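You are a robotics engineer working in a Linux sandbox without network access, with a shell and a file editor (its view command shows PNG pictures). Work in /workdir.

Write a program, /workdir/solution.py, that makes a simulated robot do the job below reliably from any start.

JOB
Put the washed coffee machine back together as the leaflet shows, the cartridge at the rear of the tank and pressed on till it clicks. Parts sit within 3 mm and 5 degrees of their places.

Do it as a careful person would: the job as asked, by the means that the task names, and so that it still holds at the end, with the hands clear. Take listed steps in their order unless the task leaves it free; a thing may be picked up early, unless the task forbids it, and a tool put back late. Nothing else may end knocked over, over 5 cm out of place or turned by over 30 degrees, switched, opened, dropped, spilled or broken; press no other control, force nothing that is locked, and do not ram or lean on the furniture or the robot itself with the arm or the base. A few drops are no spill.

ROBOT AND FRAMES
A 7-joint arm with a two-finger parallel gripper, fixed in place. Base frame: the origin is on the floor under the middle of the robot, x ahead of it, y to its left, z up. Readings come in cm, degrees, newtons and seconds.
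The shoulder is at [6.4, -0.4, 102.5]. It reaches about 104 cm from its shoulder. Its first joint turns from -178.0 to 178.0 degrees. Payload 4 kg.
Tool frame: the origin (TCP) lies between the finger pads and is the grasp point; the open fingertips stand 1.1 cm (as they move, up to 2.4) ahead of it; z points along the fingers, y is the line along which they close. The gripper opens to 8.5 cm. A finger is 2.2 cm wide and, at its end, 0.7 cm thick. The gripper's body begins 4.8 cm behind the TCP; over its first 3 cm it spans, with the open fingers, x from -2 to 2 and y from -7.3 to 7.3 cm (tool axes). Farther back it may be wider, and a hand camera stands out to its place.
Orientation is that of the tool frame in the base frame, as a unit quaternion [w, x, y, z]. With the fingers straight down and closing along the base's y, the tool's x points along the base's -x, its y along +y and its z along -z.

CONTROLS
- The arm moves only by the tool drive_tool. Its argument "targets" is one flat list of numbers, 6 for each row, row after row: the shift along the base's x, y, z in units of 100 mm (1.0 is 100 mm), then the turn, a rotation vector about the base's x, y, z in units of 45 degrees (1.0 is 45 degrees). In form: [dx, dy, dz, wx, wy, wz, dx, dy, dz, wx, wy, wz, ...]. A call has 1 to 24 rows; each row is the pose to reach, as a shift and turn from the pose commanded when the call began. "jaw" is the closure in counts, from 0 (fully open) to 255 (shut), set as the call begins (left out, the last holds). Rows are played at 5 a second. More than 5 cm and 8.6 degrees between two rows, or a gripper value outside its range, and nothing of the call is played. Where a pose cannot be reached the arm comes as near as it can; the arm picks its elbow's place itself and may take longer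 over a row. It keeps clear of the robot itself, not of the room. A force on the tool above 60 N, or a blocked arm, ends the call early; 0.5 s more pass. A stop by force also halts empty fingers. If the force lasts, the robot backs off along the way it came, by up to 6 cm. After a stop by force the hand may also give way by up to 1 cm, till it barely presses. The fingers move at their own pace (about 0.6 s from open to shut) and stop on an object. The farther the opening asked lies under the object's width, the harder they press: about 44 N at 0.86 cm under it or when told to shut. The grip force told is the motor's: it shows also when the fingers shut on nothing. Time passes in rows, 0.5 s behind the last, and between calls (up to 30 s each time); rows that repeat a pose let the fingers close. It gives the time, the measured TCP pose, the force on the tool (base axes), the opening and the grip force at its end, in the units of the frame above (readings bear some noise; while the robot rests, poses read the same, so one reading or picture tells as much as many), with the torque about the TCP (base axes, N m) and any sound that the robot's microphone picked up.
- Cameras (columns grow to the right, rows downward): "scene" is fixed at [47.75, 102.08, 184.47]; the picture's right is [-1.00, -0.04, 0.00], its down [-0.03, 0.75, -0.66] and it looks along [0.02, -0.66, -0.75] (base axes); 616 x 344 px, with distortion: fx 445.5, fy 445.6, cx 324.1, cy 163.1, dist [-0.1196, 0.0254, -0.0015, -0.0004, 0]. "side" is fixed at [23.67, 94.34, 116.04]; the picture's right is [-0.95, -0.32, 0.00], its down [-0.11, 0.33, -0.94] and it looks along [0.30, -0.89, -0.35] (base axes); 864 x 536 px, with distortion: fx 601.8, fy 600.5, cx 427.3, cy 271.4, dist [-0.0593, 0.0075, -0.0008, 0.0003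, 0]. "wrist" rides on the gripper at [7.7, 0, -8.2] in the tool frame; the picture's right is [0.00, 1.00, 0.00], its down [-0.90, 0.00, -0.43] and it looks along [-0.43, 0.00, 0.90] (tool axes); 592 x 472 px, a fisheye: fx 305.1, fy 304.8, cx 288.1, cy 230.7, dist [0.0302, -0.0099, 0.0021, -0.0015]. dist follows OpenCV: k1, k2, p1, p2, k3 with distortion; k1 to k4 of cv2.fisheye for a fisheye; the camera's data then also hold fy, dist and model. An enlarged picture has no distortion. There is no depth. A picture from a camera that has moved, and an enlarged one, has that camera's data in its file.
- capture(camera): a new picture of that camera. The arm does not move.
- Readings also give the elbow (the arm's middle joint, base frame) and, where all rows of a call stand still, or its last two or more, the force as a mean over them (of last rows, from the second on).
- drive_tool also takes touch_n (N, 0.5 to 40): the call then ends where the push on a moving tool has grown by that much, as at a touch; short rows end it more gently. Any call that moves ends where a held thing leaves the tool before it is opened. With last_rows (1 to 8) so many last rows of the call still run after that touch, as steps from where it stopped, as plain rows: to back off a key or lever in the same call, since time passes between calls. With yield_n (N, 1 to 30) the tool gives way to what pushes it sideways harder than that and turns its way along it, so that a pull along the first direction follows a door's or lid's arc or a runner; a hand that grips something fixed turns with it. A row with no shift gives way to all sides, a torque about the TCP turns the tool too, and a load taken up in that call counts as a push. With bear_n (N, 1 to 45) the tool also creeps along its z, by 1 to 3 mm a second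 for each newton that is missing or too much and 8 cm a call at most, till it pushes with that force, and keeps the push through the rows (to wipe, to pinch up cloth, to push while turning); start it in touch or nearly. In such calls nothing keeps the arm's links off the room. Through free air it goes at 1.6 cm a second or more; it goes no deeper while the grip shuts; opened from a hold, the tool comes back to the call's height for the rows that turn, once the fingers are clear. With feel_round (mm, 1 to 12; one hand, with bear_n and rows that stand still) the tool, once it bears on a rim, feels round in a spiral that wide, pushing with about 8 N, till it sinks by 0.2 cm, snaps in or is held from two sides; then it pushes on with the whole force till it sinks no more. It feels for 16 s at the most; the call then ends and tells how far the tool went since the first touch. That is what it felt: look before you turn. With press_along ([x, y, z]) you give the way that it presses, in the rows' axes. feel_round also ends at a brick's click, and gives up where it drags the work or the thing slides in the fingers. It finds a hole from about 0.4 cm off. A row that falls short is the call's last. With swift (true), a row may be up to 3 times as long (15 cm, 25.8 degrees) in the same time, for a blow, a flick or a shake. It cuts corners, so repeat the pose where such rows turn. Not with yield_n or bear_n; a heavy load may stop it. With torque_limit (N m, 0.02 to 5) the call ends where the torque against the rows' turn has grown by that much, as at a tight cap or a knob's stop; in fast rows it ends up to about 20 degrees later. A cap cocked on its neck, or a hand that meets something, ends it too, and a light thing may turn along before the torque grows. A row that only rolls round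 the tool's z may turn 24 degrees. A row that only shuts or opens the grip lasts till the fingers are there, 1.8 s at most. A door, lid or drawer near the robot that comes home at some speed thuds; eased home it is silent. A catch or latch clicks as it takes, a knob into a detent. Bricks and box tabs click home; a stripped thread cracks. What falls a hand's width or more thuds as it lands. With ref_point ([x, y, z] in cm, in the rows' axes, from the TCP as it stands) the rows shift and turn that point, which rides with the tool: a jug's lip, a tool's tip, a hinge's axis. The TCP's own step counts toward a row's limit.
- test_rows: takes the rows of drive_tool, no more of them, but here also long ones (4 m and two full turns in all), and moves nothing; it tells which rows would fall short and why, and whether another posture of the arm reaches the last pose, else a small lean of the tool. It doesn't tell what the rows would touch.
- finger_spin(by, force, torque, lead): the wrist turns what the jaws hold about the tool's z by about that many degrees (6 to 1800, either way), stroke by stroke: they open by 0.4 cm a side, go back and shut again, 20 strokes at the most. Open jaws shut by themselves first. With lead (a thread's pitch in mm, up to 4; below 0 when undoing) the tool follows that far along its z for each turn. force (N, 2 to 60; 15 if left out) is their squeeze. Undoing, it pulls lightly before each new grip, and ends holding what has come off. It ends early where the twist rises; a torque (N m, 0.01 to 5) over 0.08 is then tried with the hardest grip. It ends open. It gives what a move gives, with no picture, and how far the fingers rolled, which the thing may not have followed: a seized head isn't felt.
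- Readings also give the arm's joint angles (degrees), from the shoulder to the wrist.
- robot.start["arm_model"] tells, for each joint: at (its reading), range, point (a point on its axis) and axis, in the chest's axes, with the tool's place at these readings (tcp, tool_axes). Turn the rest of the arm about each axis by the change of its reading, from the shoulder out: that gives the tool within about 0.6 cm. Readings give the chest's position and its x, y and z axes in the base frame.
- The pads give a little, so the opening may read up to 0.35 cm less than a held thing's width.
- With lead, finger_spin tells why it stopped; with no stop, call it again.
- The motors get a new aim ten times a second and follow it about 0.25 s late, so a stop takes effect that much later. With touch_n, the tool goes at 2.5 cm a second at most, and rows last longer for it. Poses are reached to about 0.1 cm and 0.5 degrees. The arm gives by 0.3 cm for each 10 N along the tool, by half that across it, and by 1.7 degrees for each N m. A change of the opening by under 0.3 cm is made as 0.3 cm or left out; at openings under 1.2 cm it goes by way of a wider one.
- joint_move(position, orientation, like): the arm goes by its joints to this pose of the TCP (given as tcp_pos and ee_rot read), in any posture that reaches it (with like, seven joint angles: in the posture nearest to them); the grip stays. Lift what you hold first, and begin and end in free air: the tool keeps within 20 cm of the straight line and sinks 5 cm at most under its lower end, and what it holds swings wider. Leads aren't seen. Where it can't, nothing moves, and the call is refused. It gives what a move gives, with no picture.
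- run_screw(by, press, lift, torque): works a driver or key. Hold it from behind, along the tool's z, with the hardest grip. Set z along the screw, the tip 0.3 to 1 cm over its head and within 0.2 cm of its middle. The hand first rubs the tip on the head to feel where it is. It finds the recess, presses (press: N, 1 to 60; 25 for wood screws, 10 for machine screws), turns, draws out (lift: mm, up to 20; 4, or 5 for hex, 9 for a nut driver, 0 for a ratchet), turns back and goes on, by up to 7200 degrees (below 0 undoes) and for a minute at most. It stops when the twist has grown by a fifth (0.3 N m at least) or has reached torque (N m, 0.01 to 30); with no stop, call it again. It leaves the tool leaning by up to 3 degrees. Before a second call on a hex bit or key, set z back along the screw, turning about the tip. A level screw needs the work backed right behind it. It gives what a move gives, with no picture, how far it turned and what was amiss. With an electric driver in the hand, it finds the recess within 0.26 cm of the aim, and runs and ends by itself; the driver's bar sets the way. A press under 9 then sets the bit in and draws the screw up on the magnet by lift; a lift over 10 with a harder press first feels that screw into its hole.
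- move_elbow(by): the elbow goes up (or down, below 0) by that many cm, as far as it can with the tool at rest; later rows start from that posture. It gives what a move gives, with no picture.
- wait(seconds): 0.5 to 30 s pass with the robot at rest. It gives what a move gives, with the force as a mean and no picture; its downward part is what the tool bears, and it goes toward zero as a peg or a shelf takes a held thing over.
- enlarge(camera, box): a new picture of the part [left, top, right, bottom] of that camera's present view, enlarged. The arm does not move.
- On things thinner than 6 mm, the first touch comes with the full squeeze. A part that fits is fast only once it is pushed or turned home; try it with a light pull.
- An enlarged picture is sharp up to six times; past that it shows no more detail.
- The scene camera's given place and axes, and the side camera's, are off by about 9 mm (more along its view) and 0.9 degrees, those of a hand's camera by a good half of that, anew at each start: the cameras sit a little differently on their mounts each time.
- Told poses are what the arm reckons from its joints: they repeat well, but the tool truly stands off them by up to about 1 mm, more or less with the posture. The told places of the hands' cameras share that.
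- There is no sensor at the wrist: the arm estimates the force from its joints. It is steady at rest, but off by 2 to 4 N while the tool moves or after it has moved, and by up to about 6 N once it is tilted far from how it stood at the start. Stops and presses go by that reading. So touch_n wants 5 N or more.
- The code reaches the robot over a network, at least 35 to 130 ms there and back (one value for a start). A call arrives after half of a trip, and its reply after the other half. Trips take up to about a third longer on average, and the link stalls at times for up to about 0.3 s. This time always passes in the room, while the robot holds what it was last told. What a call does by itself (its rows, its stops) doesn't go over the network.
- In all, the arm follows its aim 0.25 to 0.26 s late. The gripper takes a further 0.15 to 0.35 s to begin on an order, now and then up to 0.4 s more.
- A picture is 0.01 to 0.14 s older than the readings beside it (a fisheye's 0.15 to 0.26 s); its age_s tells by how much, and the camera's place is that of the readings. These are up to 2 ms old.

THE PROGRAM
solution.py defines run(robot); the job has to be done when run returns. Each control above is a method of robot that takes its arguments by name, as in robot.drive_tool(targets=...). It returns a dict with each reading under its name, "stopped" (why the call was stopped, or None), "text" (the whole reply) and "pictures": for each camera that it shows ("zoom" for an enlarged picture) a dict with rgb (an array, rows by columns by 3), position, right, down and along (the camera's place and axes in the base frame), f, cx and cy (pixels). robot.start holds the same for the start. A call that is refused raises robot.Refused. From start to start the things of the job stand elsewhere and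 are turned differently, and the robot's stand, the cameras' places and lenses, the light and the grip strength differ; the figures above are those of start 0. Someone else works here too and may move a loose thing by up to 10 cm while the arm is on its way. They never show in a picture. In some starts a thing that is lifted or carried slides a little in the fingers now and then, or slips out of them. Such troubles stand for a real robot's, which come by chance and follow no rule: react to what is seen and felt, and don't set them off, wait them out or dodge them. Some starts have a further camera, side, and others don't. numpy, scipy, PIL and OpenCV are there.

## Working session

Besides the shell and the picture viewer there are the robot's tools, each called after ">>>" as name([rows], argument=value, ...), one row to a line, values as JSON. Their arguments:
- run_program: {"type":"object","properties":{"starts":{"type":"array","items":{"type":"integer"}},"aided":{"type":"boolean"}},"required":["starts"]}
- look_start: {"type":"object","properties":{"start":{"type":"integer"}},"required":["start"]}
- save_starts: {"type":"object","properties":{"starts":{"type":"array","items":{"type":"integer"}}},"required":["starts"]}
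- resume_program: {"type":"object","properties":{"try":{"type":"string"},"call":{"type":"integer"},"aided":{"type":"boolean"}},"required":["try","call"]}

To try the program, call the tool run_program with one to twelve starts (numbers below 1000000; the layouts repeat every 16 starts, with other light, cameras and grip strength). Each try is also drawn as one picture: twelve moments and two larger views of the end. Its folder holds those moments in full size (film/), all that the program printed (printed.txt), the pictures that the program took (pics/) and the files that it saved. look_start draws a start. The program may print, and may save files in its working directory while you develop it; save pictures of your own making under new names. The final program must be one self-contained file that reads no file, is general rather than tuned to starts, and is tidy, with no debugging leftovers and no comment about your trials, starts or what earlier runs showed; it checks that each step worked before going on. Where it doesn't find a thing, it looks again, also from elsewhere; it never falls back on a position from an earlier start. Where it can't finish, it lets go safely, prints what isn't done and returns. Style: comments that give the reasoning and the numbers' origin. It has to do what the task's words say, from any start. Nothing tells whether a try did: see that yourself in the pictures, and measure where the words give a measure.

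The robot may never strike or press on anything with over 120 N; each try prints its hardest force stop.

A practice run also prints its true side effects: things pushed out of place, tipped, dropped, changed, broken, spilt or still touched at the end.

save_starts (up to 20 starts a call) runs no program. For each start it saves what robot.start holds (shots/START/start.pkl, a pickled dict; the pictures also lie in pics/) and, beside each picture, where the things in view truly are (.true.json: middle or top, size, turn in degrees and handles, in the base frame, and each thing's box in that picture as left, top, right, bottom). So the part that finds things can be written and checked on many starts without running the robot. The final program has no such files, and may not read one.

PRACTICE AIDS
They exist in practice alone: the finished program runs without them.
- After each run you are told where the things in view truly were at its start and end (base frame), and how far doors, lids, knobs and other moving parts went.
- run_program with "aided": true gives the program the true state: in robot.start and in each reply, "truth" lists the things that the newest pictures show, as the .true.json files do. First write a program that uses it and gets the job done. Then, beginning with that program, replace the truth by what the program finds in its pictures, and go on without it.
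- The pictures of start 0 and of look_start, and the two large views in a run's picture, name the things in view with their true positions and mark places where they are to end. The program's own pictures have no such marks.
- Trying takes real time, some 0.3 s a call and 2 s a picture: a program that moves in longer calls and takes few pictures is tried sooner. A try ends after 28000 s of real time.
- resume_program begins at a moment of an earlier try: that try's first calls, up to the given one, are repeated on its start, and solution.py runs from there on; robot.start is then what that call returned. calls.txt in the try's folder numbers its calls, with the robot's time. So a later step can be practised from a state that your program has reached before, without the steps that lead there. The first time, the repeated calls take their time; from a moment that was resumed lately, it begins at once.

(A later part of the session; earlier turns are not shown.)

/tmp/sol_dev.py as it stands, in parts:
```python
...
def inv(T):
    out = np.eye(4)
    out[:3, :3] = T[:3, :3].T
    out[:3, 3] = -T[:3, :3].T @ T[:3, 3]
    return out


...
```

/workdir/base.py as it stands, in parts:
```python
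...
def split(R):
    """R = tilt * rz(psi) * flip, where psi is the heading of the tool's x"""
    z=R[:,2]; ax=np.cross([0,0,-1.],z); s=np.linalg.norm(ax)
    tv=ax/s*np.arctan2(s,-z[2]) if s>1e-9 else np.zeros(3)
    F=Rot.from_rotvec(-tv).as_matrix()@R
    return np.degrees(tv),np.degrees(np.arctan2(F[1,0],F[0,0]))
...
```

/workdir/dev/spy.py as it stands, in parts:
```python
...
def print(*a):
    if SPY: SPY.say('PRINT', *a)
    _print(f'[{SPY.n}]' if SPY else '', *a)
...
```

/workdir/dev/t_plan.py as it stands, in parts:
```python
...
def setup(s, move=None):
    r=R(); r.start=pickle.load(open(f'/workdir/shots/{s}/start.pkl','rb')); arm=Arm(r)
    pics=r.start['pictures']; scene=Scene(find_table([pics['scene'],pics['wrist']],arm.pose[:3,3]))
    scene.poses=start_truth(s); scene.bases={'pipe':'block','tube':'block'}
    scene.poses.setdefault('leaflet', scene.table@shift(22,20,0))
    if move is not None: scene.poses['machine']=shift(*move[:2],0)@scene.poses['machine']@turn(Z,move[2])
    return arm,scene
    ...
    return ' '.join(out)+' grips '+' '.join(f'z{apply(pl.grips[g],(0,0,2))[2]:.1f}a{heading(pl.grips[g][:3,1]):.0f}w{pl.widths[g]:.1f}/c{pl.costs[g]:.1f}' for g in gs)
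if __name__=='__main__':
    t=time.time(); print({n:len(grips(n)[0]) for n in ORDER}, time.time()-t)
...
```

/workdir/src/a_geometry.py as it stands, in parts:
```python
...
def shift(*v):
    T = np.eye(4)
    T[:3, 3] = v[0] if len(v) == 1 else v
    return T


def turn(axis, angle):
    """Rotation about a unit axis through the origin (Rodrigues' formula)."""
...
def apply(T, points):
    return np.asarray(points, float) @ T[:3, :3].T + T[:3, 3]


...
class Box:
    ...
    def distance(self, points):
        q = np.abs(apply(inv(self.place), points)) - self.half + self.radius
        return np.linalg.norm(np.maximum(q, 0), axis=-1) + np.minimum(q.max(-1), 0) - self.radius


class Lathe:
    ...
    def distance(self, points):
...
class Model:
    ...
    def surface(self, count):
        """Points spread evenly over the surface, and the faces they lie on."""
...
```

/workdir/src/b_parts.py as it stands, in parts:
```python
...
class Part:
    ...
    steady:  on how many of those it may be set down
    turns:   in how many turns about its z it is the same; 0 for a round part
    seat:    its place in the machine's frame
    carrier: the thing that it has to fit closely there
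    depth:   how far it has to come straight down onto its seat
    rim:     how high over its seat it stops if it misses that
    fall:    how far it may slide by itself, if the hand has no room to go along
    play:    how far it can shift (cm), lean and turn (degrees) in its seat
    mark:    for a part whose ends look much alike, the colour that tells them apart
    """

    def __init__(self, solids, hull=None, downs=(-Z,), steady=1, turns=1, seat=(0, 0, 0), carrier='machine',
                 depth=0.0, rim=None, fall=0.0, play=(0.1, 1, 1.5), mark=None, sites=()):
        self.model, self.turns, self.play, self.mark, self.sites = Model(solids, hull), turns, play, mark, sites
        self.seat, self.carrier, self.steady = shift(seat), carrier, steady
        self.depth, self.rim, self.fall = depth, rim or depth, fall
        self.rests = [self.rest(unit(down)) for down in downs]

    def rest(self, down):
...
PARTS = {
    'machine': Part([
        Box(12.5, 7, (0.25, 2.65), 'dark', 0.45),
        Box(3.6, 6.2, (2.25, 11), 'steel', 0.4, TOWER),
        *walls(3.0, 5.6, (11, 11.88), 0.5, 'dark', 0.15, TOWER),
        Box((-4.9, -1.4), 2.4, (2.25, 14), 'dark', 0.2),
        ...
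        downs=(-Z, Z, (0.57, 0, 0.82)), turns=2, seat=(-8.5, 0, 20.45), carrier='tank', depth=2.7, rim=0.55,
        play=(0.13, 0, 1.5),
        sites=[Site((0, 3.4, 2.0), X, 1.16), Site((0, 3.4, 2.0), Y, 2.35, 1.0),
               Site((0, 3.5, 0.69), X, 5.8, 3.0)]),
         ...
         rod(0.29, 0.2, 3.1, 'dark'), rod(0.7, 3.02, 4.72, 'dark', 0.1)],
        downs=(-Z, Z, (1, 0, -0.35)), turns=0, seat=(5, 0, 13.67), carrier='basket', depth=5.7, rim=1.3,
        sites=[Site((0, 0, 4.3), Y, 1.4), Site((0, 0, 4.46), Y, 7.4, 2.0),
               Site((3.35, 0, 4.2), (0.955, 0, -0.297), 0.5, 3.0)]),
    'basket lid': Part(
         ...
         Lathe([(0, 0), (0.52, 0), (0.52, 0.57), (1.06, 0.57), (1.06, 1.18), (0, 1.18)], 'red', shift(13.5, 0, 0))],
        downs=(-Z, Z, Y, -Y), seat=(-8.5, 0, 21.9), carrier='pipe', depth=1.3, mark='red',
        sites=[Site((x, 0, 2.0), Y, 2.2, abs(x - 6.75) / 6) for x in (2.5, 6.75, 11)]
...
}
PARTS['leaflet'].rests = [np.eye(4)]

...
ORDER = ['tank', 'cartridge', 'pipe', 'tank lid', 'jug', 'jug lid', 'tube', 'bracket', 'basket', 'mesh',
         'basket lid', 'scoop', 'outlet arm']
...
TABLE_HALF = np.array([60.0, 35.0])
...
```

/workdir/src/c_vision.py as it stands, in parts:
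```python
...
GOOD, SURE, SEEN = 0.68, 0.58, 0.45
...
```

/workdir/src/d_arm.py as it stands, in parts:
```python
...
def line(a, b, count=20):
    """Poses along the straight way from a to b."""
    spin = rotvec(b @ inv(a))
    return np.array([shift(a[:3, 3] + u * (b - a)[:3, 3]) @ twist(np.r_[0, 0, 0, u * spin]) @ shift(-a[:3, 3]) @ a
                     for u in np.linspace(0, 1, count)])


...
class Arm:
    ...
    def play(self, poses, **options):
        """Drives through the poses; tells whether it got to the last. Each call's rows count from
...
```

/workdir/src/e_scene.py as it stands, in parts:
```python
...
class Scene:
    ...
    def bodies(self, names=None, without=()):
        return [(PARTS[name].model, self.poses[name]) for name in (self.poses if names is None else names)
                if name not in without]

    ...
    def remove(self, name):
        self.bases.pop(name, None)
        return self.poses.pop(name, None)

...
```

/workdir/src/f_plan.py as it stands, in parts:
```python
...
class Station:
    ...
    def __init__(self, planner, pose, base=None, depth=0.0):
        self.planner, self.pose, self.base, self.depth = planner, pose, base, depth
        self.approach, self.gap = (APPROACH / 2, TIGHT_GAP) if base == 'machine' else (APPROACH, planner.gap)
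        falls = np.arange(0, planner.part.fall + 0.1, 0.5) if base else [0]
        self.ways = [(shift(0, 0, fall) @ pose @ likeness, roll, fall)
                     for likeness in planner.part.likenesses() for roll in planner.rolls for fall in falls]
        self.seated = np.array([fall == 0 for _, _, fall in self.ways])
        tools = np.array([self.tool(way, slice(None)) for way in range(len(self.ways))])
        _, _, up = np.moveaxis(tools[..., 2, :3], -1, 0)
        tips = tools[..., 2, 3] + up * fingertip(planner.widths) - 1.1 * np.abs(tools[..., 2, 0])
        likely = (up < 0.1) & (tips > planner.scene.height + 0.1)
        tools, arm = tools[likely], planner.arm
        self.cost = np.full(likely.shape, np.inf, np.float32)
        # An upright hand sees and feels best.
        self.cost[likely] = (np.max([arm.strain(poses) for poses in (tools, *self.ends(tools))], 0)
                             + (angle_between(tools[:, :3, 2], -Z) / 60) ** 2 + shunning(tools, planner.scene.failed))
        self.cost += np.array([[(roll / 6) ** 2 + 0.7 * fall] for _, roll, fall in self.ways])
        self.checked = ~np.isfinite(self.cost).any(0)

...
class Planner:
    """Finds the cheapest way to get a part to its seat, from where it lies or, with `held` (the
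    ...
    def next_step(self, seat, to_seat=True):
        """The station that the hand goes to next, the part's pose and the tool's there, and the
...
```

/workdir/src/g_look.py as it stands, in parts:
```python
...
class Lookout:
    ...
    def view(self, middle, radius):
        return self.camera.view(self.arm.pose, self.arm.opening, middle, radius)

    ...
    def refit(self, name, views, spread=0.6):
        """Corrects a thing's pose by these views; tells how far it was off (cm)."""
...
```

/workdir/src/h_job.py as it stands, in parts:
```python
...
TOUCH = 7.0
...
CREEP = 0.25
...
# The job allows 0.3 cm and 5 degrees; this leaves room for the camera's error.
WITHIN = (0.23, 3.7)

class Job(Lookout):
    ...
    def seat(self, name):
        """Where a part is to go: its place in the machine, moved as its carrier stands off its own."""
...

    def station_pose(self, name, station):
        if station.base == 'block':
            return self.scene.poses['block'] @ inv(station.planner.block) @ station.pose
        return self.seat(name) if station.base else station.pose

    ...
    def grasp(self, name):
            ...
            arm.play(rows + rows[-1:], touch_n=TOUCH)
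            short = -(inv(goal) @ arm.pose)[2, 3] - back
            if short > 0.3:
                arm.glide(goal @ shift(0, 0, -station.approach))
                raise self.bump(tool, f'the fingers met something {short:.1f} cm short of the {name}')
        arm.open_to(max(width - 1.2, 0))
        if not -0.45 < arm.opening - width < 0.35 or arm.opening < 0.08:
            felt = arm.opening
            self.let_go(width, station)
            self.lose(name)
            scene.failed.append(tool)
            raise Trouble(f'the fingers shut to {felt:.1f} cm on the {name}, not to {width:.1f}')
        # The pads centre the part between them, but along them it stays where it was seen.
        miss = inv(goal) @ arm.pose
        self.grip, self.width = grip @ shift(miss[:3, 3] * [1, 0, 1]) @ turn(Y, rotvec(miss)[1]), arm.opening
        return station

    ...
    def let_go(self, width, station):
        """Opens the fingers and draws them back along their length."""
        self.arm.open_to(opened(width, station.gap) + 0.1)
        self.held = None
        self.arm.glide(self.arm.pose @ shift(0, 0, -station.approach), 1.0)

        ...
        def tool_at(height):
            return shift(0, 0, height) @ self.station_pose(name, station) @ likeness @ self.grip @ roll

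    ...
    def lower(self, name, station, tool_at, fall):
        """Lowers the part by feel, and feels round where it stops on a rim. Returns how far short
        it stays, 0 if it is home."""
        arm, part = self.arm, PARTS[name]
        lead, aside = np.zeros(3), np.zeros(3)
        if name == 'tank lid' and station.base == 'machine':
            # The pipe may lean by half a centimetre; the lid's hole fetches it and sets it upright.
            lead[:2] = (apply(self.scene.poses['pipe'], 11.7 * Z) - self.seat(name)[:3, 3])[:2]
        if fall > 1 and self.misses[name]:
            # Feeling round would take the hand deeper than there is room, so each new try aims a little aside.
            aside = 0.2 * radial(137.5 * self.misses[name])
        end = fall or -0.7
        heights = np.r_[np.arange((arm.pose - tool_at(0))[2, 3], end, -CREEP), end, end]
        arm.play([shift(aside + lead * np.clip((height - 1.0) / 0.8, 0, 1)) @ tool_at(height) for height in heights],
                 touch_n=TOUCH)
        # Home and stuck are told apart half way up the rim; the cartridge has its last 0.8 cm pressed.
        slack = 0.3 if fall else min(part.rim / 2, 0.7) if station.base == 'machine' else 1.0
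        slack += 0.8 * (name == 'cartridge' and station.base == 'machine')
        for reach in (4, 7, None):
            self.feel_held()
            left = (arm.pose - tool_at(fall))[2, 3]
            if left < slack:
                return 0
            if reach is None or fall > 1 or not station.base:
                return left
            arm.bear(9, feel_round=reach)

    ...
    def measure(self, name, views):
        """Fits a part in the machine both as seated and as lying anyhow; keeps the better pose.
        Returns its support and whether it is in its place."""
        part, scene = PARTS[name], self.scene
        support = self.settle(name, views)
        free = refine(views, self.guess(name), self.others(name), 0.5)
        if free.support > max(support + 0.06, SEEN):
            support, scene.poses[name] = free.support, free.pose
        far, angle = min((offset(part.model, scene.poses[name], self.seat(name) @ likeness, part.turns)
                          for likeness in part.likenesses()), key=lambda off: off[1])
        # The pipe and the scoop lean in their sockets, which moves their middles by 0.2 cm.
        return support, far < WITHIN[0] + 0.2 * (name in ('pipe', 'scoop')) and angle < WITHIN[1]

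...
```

```bash
cd /workdir && W=200 ./lg 016_start1 396 440 'fit |view|> |travel|< settle|< refit '; echo; W=200 ./lg 016_start1 700 730 'fit |view|> |travel|< settle|< refit '
```

```text
[ 396 969.8] . drive 3 [69.29 24.79 83.71] F [-0.3 0.3 -3.5] w 7.28 q [ 20 64 1 38 -3 79 -64] 
[ 397 972.1] . drive 10 {'touch_n': 7.0} [69.29 24.8 82.58] F [-0.3 1.1 -2.2] w 7.28 q [ 20 64 1 40 -3 77 -64] TOUCH@9
[ 397 972.1] < lower 0 (0.0s)
[ 398 974.0] . drive 5 {'jaw': 3} [69.3 24.81 82.58] F [-0.38 0.78 -0.88] w 8.44 q [ 20 64 1 40 -3 77 -64] 
[ 399 976.4] . drive 9 [69.38 24.62 88.59] F [ 0.4 0.6 -1.8] w 8.44 q [ 20 62 1 33 -4 86 -64] 
[ 399 976.4] < put jug: d[-0.04 0.16 -1.2 ] yaw 0.0 tilt 0.0/1; machine: d[ 0.07 0.12 -0.23] yaw 0.4 tilt 0.0/0 (0.6s)
[ 399 976.4] < next_step t[10 c0.0] machine[10 c0.1] grips [ 0.14 -0. 6.86]a-90w7.5/c0.3 (0.0s)
[ 400 977.9] . joint 0 [68.47 25.72 88.35] F [-0.1 0.4 -0.5] w 8.44 q [ 27 56 1 47 9 74 -74] 
[ 401 979.5] . drive 5 {'jaw': 0} [68.48 25.67 88.31] F [-0.15 0.47 -0.58] w 8.44 q [ 27 56 1 47 9 74 -74] 
[ 403 980.4] . drive 1 {'touch_n': 12.0} [68.42 25.66 88.23] F [-1. 0.5 -0.5] w 8.44 q [ 27 56 1 47 9 74 -74] 
[ 405 983.6] . drive 12 {'touch_n': 7.0} [68.91 25.4 84.82] F [-0.7 1.7 -1. ] w 8.44 q [ 27 59 2 48 9 70 -74] 
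[ 407 986.3] . drive 10 {'touch_n': 7.0} [69.22 24.99 82.33] F [-0.2 1.4 -0.8] w 8.44 q [ 26 60 2 50 9 66 -74] 
[ 408 988.3] . drive 5 {'jaw': 67} [69.2 25. 82.53] F [0.26 1.14 0.97] w 7.28 q [ 26 60 2 50 9 67 -74] 
[ 409 989.6] . drive 4 [69.2 24.98 83.52] F [-0.1 -0.5 -2. ] w 7.28 q [ 26 59 2 50 9 68 -74] 
[ 410 989.6] < refit_held 0.8873486170393061 jug: d[-0.06 0.11 -0.02] yaw 0.3 tilt 0.1/0 (0.1s)
[ 410 989.6] < take jug: d[-0.06 0.11 -0.02] yaw 0.3 tilt 0.1/0; machine: d[ 0.07 0.12 -0.23] yaw 0.4 tilt 0.0/0 (0.5s)
[ 410 989.6] < next_step machine[10 c0.1] grips [ 0.12 -0.04 6.98]a-90w7.3/c0.0 (0.0s)
[ 411 991.7] . drive 10 [69.18 24.97 97.58] F [ 0.2 1.2 -0.7] w 6.24 q [ 26 55 2 33 8 89 -70] stopped in row 5: the held thing left the tool; the commanded pose is now the measured one 
[ 411 991.7] <! put Trouble('the jug has slipped out of the fingers')
[ 411 991.7] PRINT Trying again: the jug has slipped out of the fingers.
[ 412 995.4] . joint 0 [ 64.92 22.6 110.08] F [-0.1 0.2 -0.9] w 6.24 q [ 21 38 -2 43 4 88 -12] 
[ 413 997.6] . drive 5 {'jaw': 0} [ 64.92 22.59 110.08] F [ 0.01 -0.01 -0.94] w 8.52 q [ 21 38 -2 43 4 88 -12] 
[ 414 998.4] . drive 1 {'touch_n': 12.0} [ 64.92 22.64 110.14] F [-0.4 -0.1 -1.3] w 8.52 q [ 21 38 -2 44 4 87 -13] 
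[ 415 998.4] < find_in_holder False (0.0s)
[ 415 998.4] < find True jug: d[-0. 0.26 0. ] yaw 0.3 tilt 0.0/0 (0.3s)
[ 415 998.4] < next_step t[10 c0.0] machine[10 c0.1] grips [-0.14 0. 6.86]a90w7.5/c0.3 (0.0s)
[ 416 1005.0] . joint 0 [65.32 26.08 89.72] F [ 0.4 -0.5 -1.4] w 8.52 q [18 54 -1 48 -9 78 94] 
[ 417 1006.6] . drive 5 {'jaw': 0} [65.34 26.08 89.77] F [ 0.51 -0.68 -1.42] w 8.52 q [18 54 -1 48 -9 78 94] 
[ 419 1008.2] . drive 3 {'touch_n': 12.0} [65.42 26.1 88.32] F [-0.7 0.2 -2.1] w 8.52 q [18 55 -2 49 -9 76 94] 
[ 421 1011.3] . drive 12 {'touch_n': 7.0} [65.08 26.6 84.84] F [-0.2 -0.1 -0.4] w 8.52 q [19 56 -2 54 -9 70 94] 
[ 423 1014.1] . drive 10 {'touch_n': 7.0} [65. 26.96 82.31] F [ 0.7 -0.7 -1.5] w 8.52 q [19 58 -2 54 -9 68 94] 
[ 424 1016.2] . drive 5 {'jaw': 67} [65.01 27.04 82.56] F [-0.56 0.39 0.42] w 7.28 q [19 58 -2 54 -9 68 94] 
[ 425 1017.6] . drive 4 [64.98 27.01 83.58] F [-0.2 -0.1 -4. ] w 7.28 q [19 58 -2 53 -9 70 94] 
[ 426 1017.6] < refit_held 0.8965279358623843 jug: d[-0.11 0.24 0.02] yaw 0.2 tilt 0.1/0 (0.1s)
[ 426 1017.6] < take jug: d[-0.11 0.24 0.02] yaw 0.2 tilt 0.1/0; machine: d[ 0.07 0.12 -0.23] yaw 0.4 tilt 0.0/0 (0.5s)
[ 426 1017.6] < next_step machine[10 c0.1] grips [-0.14 -0.01 7. ]a90w7.3/c0.0 (0.0s)
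[ 427 1020.7] . drive 10 [ 59.12 24.91 115.19] F [ 0.5 1. -3.8] w 7.28 q [ 19 44 -2 21 -10 113 86] 
[ 428 1023.3] . joint 0 [ 64.37 -6.33 115.14] F [ 0. 0.2 -2.5] w 7.28 q [-12 44 0 21 -11 113 90] 
[ 430 1036.2] . drive 10 {'touch_n': 12.0} [71.48 -7.75 87.23] F [ 0. -0.1 -3.6] w 7.28 q [-12 58 -2 45 -9 78 96] 
[ 431 1036.2] < refit_held 0.874378914050503 jug: d[0.07 0.18 0.09] yaw 0.3 tilt 0.2/0 (0.1s)
[ 431 1036.2] < line_up None jug: d[0.07 0.18 0.09] yaw 0.3 tilt 0.2/0; machine: d[ 0.05 0.15 -0.23] yaw 0.3 tilt 0.0/0 (0.2s)
[ 432 1037.7] . drive 3 [71.47 -7.74 87.09] F [ 0.2 -0.1 -3. ] w 7.28 q [-12 58 -2 45 -9 78 96] 
[ 433 1040.8] . drive 14 {'touch_n': 7.0} [71.44 -7.81 85.15] F [ 0.6 0.4 -1.6] w 7.28 q [-12 59 -2 48 -9 75 97] TOUCH@13
[ 433 1040.8] < lower 0 (0.0s)
[ 434 1043.0] . drive 5 {'jaw': 15} [71.39 -7.71 85.14] F [ 0.79 0.13 -0.89] w 8.04 q [-12 59 -2 48 -9 75 97] 
[ 435 1044.8] . drive 6 [71.33 -8.28 88.1 ] F [-0.6 0.6 -2.6] w 8.04 q [-12 57 -2 45 -8 79 97] 
[ 435 1044.8] < put jug: d[ 0.05 0.17 -2.2 ] yaw 0.3 tilt 0.0/0; machine: d[ 0.05 0.15 -0.23] yaw 0.3 tilt 0.0/0 (1.1s)
[ 436 1044.8] < measure (np.float64(0.8233224734844543), np.True_) jug: d[-0.02 0.26 0. ] yaw 0.4 tilt 0.9/0 (0.4s)
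[ 436 1044.8] < sits True jug: d[-0.02 0.26 0. ] yaw 0.4 tilt 0.9/0 (0.4s)
[ 436 1044.8] < next_step t[30 c0.2] machine[30 c0.4] grips [-0.74 0. 1.81]a90w3.2/c1.3 (0.3s)
[ 437 1047.5] . drive 5 [ 71.14 -8.2 101.98] F [ 0.4 -0.2 -1.5] w 8.04 q [-12 57 -2 20 -8 104 92] 
[ 438 1055.2] . joint 0 [ 72.9 -38.56 94.02] F [ 1.1 1.7 -0.4] w 8.04 q [-22 53 3 50 18 53 -42] 
[ 439 1057.3] . drive 5 {'jaw': 129} [ 72.89 -38.57 94.02] F [ 0.96 1.81 -0.21] w 4.24 q [-22 53 3 50 18 53 -42] 

[ 701 1577.5] . drive 4 {'touch_n': 12.0} [ 56.33 -38.15 84.11] F [0.6 1. 0.5] w 3.44 q [-32 54 2 60 10 66 -92] 
[ 703 1580.6] . drive 12 {'touch_n': 7.0} [ 56.02 -38.64 80.64] F [ 1.8 0.6 -0.4] w 3.44 q [-32 56 2 62 9 62 -91] 
[ 705 1583.5] . drive 10 {'touch_n': 7.0} [ 55.91 -39.07 78.24] F [ 1.2 1.6 -0.5] w 3.44 q [-32 58 2 62 9 59 -91] 
[ 706 1585.5] . drive 5 {'jaw': 220} [ 55.91 -39.06 78.26] F [ 0.98 1.27 -0.47] w 2.4 q [-32 58 2 62 9 59 -91] 
[ 707 1586.8] . drive 4 [ 55.92 -39.13 79.43] F [ 1.5 1.5 -1.9] w 2.4 q [-32 57 2 62 9 61 -91] 
[ 708 1586.8] < refit_held 0.8741652957355323 basket lid: d[0. 0.04 0.03] yaw 0.0 tilt 0.2/0 (0.1s)
[ 708 1586.8] < take basket lid: d[0. 0.04 0.03] yaw 0.0 tilt 0.2/0; machine: d[ 0.07 0.21 -0.23] yaw 0.3 tilt 0.0/0 (0.9s)
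[ 708 1586.8] < next_step machine[10 c0.0] grips [-0.15 0.01 1.87]a90w2.4/c0.0 (0.1s)
[ 709 1589.2] . drive 7 [ 55.86 -39.11 101.85] F [ 1.4 0.6 -1.5] w 2.4 q [-33 48 1 38 9 93 -86] 
[ 710 1591.0] . joint 0 [ 61.03 -32.46 101.88] F [ 2.7 3.5 -0.7] w 1.16 q [-27 47 0 40 9 90 -74] the held thing left the tool; the commanded pose is now the measured one [('heard', 'thud')]
[ 710 1591.0] PRINT HEARD 710 thud basket lid
[ 710 1591.0] <! put Trouble('the basket lid has slipped out of the fingers')
[ 710 1591.0] PRINT Trying again: the basket lid has slipped out of the fingers.
[ 711 1595.6] . joint 0 [ 55.99 -29.74 107.27] F [ 1.5 0.8 -0.8] w 1.16 q [-32 29 -1 64 0 76 1] 
[ 712 1597.8] . drive 5 {'jaw': 0} [ 55.99 -29.74 107.27] F [ 1.53 0.97 -0.74] w 8.52 q [-32 29 -1 64 0 76 1] 
[ 713 1598.6] . drive 1 {'touch_n': 12.0} [ 55.99 -29.74 107.27] F [ 1.4 0.9 -0.7] w 8.52 q [-32 29 -1 64 0 76 1] 
[ 714 1598.6] < find_in_holder False (0.0s)
[ 714 1598.6] < find True basket lid: d[-0.01 0.07 -0.03] yaw 0.0 tilt 0.0/0 (0.3s)
[ 714 1598.6] < next_step t[10 c0.0] machine[10 c0.0] grips [-0.23 0. 1.82]a90w2.4/c0.1 (0.3s)
[ 715 1605.1] . joint 0 [ 62.21 -31.59 91. ] F [ 1.9 1.2 -0.9] w 8.52 q [-24 54 1 47 10 80 -97] 
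[ 716 1607.2] . drive 5 {'jaw': 153} [ 62.2 -31.59 90.96] F [ 1.88 1.08 -0.67] w 3.44 q [-24 54 1 47 10 80 -97] 
[ 718 1610.9] . drive 4 {'touch_n': 12.0} [ 62.21 -31.49 84.22] F [ 1.4 2.3 -0.4] w 3.44 q [-24 57 1 53 9 71 -98] 
[ 720 1614.3] . drive 13 {'touch_n': 7.0} [ 61.84 -32.15 80.66] F [ 1.7 1.4 -0.7] w 3.44 q [-25 59 0 55 11 67 -99] 
[ 722 1617.0] . drive 10 {'touch_n': 7.0} [ 61.8 -32.56 78.2 ] F [ 2.7 1.6 -1.3] w 3.44 q [ -26 61 0 56 10 64 -100] 
[ 723 1619.2] . drive 5 {'jaw': 220} [ 61.79 -32.57 78.2 ] F [ 2.66 1.49 -1.19] w 2.36 q [ -26 61 0 56 10 64 -100] 
[ 724 1620.6] . drive 4 [ 61.8 -32.53 79.41] F [ 1.8 1. -1.3] w 2.36 q [ -26 60 0 56 10 66 -100] 
[ 725 1620.6] < refit_held 0.8734838745136296 basket lid: d[-0. 0.08 -0.03] yaw 0.0 tilt 0.1/0 (0.1s)
[ 725 1620.6] < take basket lid: d[-0. 0.08 -0.03] yaw 0.0 tilt 0.1/0; machine: d[ 0.07 0.21 -0.23] yaw 0.3 tilt 0.0/0 (0.7s)
[ 725 1620.6] < next_step machine[10 c0.0] grips [-0.19 0.01 1.81]a90w2.4/c0.0 (0.1s)
[ 726 1622.9] . drive 7 [ 61.79 -32.52 101.8 ] F [ 1.8 1.1 -3.1] w 2.36 q [-25 53 2 28 8 100 -93] 
[ 727 1628.5] . joint 0 [ 71.27 -7.53 101.78] F [ 1.2 0.2 -0.2] w 2.36 q [-7 44 0 48 0 79 0] 
[ 729 1631.1] . drive 3 {'touch_n': 12.0} [71.27 -7.56 98.56] F [ 0.4 0.7 -1.1] w 2.36 q [-7 44 0 53 0 74 0] 
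[ 730 1631.1] < refit_held 0.8475976705639912 basket lid: d[0.02 0.06 0.02] yaw 0.0 tilt 0.1/0 (0.1s)
[ 730 1631.1] < line_up None basket lid: d[0.02 0.06 0.02] yaw 0.0 tilt 0.1/0; machine: d[ 0.02 0.27 -0.23] yaw 0.2 tilt 0.0/0 (0.4s)
```

```bash
cd /workdir && python3 - <<'EOF'
import re
def sub(path, a, b, n=1):
    s=open(path).read(); assert s.count(a)>=1, (path, a); assert n!=1 or s.count(a)==1, (path,a,s.count(a)); open(path,'w').write(s.replace(a,b))
P='src/b_parts.py'
sub(P,"PARTS['leaflet'].rests = [np.eye(4)]","# These two stand on feet and a prop that their models leave out.\nPARTS['machine'].rests = PARTS['leaflet'].rests = [np.eye(4)]")
sub(P,"""    mark:    for a part whose ends look much alike, the colour that tells them apart
""","""    mark:    for a part whose ends look much alike, the colour that tells them apart
    loose:   whether it has room to be centred in its carrier after it has gone in
""")
sub(P,"play=(0.1, 1, 1.5), mark=None, sites=()):","play=(0.1, 1, 1.5), mark=None, loose=False, sites=()):")
sub(P,"self.seat, self.carrier, self.steady = shift(seat), carrier, steady","self.seat, self.carrier, self.steady, self.loose = shift(seat), carrier, steady, loose")
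sub(P,"        play=(0.13, 0, 1.5),\n","        play=(0.13, 0, 1.5), loose=True,\n")
sub(P,"carrier='basket', depth=5.7, rim=1.3,\n","carrier='basket', depth=5.7, rim=1.3,\n        play=(0.2, 1, 0), loose=True,\n")
sub(P,"carrier='pipe', depth=1.3, mark='red',","carrier='pipe', depth=1.3, mark='red', loose=True,")
P='src/f_plan.py'
sub(P,"""        self.ways = [(shift(0, 0, fall) @ pose @ likeness, roll, fall)
                     for likeness in planner.part.likenesses() for roll in planner.rolls for fall in falls]
""","""        likenesses = planner.part.likenesses()
        if planner.name == 'pipe' and not base:
            # Its ends are alike, so where it lies either may become its top.
            likenesses = [*likenesses, *(shift(2 * planner.part.model.middle) @ turn(X, 180) @ likenesses)]
        self.ways = [(shift(0, 0, fall) @ pose @ likeness, roll, fall)
                     for likeness in likenesses for roll in planner.rolls for fall in falls]
""")
P='src/h_job.py'
sub(P,"""    def station_pose(self, name, station):""",'''    def target(self, name):
        """Where a part is to end: if it has the room, half way from its carrier's middle to its own
        place in the machine, so that the two parts' errors don't add up."""
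        return line(self.seat(name), self.scene.poses['machine'] @ PARTS[name].seat, 3)[int(PARTS[name].loose)]

    def station_pose(self, name, station):''')
s=open(P).read()
a=s.index("        end = fall or -0.7\n"); b=s.index("        slack += 0.8")
s=s[:a]+'''        near = fall + min(part.rim / 2, 0.5)
        way = [shift(aside + lead * np.clip((height - 1.0) / 0.8, 0, 1)) @ tool_at(height)
               for height in np.r_[np.arange((arm.pose - tool_at(0))[2, 3], near, -CREEP), near]]
        if arm.play(way, touch_n=TOUCH):
            # The last millimetres go slowly, and only as far past the seat as its height may be wrong:
            # a firm push would shake the parts under this one out of place.
            end = shift(aside) @ tool_at(fall or (-0.2 if seating else -0.5))
            end = self.target(name) @ inv(self.seat(name)) @ end if seating else end
            arm.play([*line(way[-1], end, 8), end], touch_n=TOUCH)
        # Home and stuck are told apart a good half of the way up the rim; the cartridge has its last 0.8 cm pressed.
        slack = 0.3 if fall else min(0.6 * part.rim, 0.7) if seating else 1.0
'''+s[b:]
s=s.replace("""        arm, part = self.arm, PARTS[name]
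        lead, aside = np.zeros(3), np.zeros(3)
        if name == 'tank lid' and station.base == 'machine':""","""        arm, part, seating = self.arm, PARTS[name], station.base == 'machine'
        lead, aside = np.zeros(3), np.zeros(3)
        if name == 'tank lid' and seating:""").replace("slack += 0.8 * (name == 'cartridge' and station.base == 'machine')","slack += 0.8 * (name == 'cartridge' and seating)")
open(P,'w').write(s)
sub(P,"""        self.let_go(width, station)

    def line_up""","""        self.let_go(width, station)
        if station.base != 'machine':
            model, pose = scene.bodies([name])[0]
            self.refit(name, [self.view(apply(pose, model.middle), model.reach + 2)])

    def line_up""")
sub(P,"""        if free.support > max(support + 0.06, SEEN):""","""        # With more freedom a fit always does a little better, the more so the fewer edges it has.
        if free.support > max(support + 0.05 + 8 / (free.count + 10), SEEN):""")
sub(P,"scene.poses[name], self.seat(name) @ likeness, part.turns)","scene.poses[name], self.target(name) @ likeness, part.turns)")
sub(P,"WITHIN = (0.23, 3.7)","WITHIN = (0.21, 3.7)")
EOF
./dv && (python3 dev/mock.py 0 | tail -3 & python3 dev/mock.py 6 | tail -3; wait); cat dev/t_far.py dev/data.py
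```

```text
2289 lines
[452] 
[452] calls 452 time 703.6999999999999 cpu 38
0 calls 313 pics 139 sim 704 real 37
[454] 
[454] calls 454 time 715.5999999999999 cpu 38
6 calls 315 pics 139 sim 716 real 38
from t_plan import *
s=int(sys.argv[1]); names=sys.argv[2].split(',')
for mv in [(4,4,0),(6,0,0),(8,2,0),(10,0,0),(7,7,8),(7,-7,-8)]:
    arm,scene=setup(s,mv); print('==',mv)
    for n in ORDER:
        seat=scene.poses['machine']@PARTS[n].seat
        if n in names or names==['all']:
            t=time.time(); pl=Planner(arm,scene,n)
            try: pl.next_step(seat); print(f'  {n:11s} {pl.total:5.1f} {time.time()-t:4.1f}s',describe(pl))
            except Trouble as e: print('  FAIL',e,round(time.time()-t,1))
        scene.remove(n); scene.poses[n]=seat; scene.bases[n]='machine'
import sys,pickle,time,glob,os; sys.path.insert(0,'/workdir/src')
from c_vision import *
from PIL import Image
np.set_printoptions(suppress=True,precision=2,linewidth=200)
class Cam: 
    def __init__(s): s.mount=np.eye(4)
def mkview(v,cam):
    t=v['told']; cam.on_tool=inv(v['tool'])@t; w=View(dict(rgb=v['rgb'],position=t[:3,3],right=t[:3,0],down=t[:3,1],along=t[:3,2],f=v['f'],cx=v['centre'][0],cy=v['centre'][1]),cam,v['tool'],v['opening']); w.kind=v.get('kind'); return w
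exec(open('/workdir/dev/truthpose.py').read())
import json
def start_truth(s):
    th={}
    for f in glob.glob(f'/workdir/shots/{s%16}/pics/*.true.json'):
        for t in json.load(open(f))['things']: th[t['name']]=t
    return truth_poses(th.values())
def load(run):
    d=pickle.load(open(f'/workdir/runs/{run}/survey.pkl','rb')); cam=Cam()
    cam.table=d['table']; d['cam']=cam; d['start']=start_truth(int(run.split('start')[1])); d['views']=[mkview(v,cam) for v in d['views']]; return d
def draw(view,bodies,others=(),size=480,gamma=.8):
    im=cv2.resize(((view.rgb/255.)**gamma*255).astype(np.uint8),(size,size),interpolation=cv2.INTER_CUBIC); k=size/view.size[0]
    for b in bodies:
        e=view.edges(b,list(bodies)+list(others))
        for (u,v) in (view.pixels(apply(b[1],e['points']))+.5)*k-.5:
            if 0<=u<size-1 and 0<=v<size-1: im[int(round(v)),int(round(u))]=(0,255,0); im[min(int(round(v))+1,size-1),int(round(u))]=(255,0,255)
    return im
def sheet(ims,cols=4,out='/workdir/tmp/a.png'):
    ims=list(ims)
    while len(ims)%cols: ims.append(ims[0]*0)
    Image.fromarray(np.vstack([np.hstack(ims[i:i+cols]) for i in range(0,len(ims),cols)])).save(out)
RUNS=sorted(r.split('/')[-2] for r in glob.glob('/workdir/runs/*/survey.pkl') if '009_' not in r)
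def level(model,pose): return shift(*apply(pose,model.middle)[:2],pose[2,3])
```

```bash
cd /workdir/dev && cat t_plan.py && cat > t_drop.py <<'EOF'
"""t_drop.py SEED N [parts] : can the planner recover parts dropped at random along their way?"""
from t_plan import *
import pickle
rng=np.random.default_rng(int(sys.argv[1])); names=sys.argv[3].split(',') if len(sys.argv)>3 else ORDER
def scene_at(s,name):
    arm,scene=setup(s)
    for n in ORDER[:ORDER.index(name)]:
        scene.remove(n); scene.poses[n]=scene.poses['machine']@PARTS[n].seat; scene.bases[n]='machine'
    return arm,scene
def sample_drop(name):
    part=PARTS[name]
    while True:
        s=int(rng.integers(16)); arm,scene=scene_at(s,name); seat=scene.poses['machine']@part.seat
        a=apply(scene.remove(name),part.model.middle); b=seat[:3,3]
        for _ in range(20):
            p=a+rng.uniform()*(b-a)+rng.normal(0,4,3); k=int(rng.integers(len(part.rests)))
            pose=shift(p[0],p[1],scene.height)@turn(Z,rng.uniform(0,360))@part.rests[k]
            pts=apply(pose,part.model.surface(200)[0]); loc=apply(inv(scene.table),pts)
            if np.all(np.abs(loc[:,:2])<TABLE_HALF) and all(m.distance(apply(inv(q),pts)).min()>0 for m,q in scene.bodies()):
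                scene.poses[name]=pose; return s,k,arm,scene,seat
if __name__=='__main__':
    for i in range(int(sys.argv[2])):
        name=names[i%len(names)]; s,k,arm,scene,seat=sample_drop(name); part=PARTS[name]
        pts=apply(scene.poses[name],part.model.surface(200)[0])
        near=min((PARTS[n].model.distance(apply(inv(q),pts)).min(),n) for n,q in scene.poses.items() if n!=name)
        r=np.linalg.norm((apply(scene.poses[name],part.model.middle)-arm.shoulder)[:2])
        t=time.time(); pl=Planner(arm,scene,name)
        try: pl.next_step(seat); res=f'ok {pl.total:4.1f} steps {len(pl.path)//2}'
        except Trouble as e:
            res='FAIL'; pickle.dump((s,name,scene.poses[name]),open(f'/workdir/tmp/drop_{sys.argv[1]}_{i}.pkl','wb'))
        print(f'{sys.argv[1]}_{i} L{s} {name:11s} rest {k} r {r:3.0f} near {near[0]:4.1f} {near[1]:10s} {res} {time.time()-t:.0f}s',flush=True)
EOF
export OMP_NUM_THREADS=1 OPENBLAS_NUM_THREADS=1; nohup python3 t_drop.py 1 260 > ../tmp/drop1.txt 2>&1 &
sleep 45; cat ../tmp/drop1.txt
```

```text
from data import *
from f_plan import *
class R: pass
def setup(s, move=None):
    r=R(); r.start=pickle.load(open(f'/workdir/shots/{s}/start.pkl','rb')); arm=Arm(r)
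    pics=r.start['pictures']; scene=Scene(find_table([pics['scene'],pics['wrist']],arm.pose[:3,3]))
    scene.poses=start_truth(s); scene.bases={'pipe':'block','tube':'block'}
    scene.poses.setdefault('leaflet', scene.table@shift(22,20,0))
    if move is not None: scene.poses['machine']=shift(*move[:2],0)@scene.poses['machine']@turn(Z,move[2])
    return arm,scene
def describe(pl):
    out=[]
    for st,g in pl.path:
        w=st.cost[:,g].argmin(); T=st.tool(w,g)
        out.append(f"{st.base or 't'}[{angle_between(T[:3,2],-Z):.0f}{'r%d'%st.ways[w][1] if st.ways[w][1] else ''}{'f%.1f'%st.ways[w][2] if st.ways[w][2] else ''} c{st.cost[w,g]:.1f}]")
    gs=[g for _,g in pl.path[::2]]
    return ' '.join(out)+' grips '+' '.join(f'z{apply(pl.grips[g],(0,0,2))[2]:.1f}a{heading(pl.grips[g][:3,1]):.0f}w{pl.widths[g]:.1f}/c{pl.costs[g]:.1f}' for g in gs)
if __name__=='__main__':
    t=time.time(); print({n:len(grips(n)[0]) for n in ORDER}, time.time()-t)
    for s in map(int,sys.argv[1:]):
        arm,scene=setup(s); print('=====',s,[n for n in PARTS if n not in scene.poses])
        for n in ORDER:
            if n not in scene.poses: continue
            t=time.time(); seat=scene.poses['machine']@PARTS[n].seat
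            pl=Planner(arm,scene,n)
            try: pl.next_step(seat); print(f'  {n:11s} {pl.total:5.1f} {time.time()-t:4.1f}s',describe(pl))
            except Trouble as e: print('  FAIL',e,round(time.time()-t,1))
            scene.remove(n); scene.poses[n]=seat; scene.bases[n]='machine'
1_0 L7 tank        rest 2 r  74 near  4.7 tank lid   FAIL 3s
1_1 L12 cartridge   rest 1 r  71 near  5.5 machine    ok  1.5 steps 1 1s
1_2 L10 pipe        rest 0 r  52 near  3.2 block      ok  7.0 steps 1 21s
1_3 L13 tank lid    rest 0 r  45 near  4.4 block      ok  0.5 steps 1 0s
1_4 L8 jug         rest 0 r  58 near  1.8 machine    ok  0.3 steps 1 1s
1_5 L4 jug lid     rest 0 r  65 near  4.1 basket lid ok  0.8 steps 1 1s
1_6 L6 tube        rest 1 r  56 near  0.5 scoop      ok 14.2 steps 2 7s
1_7 L11 bracket     rest 3 r  46 near  3.7 outlet arm ok  7.7 steps 2 2s
1_8 L1 basket      rest 2 r  46 near  7.4 mesh       ok  1.7 steps 1 0s
1_9 L8 mesh        rest 0 r  65 near  6.9 basket lid ok  0.1 steps 1 1s
```

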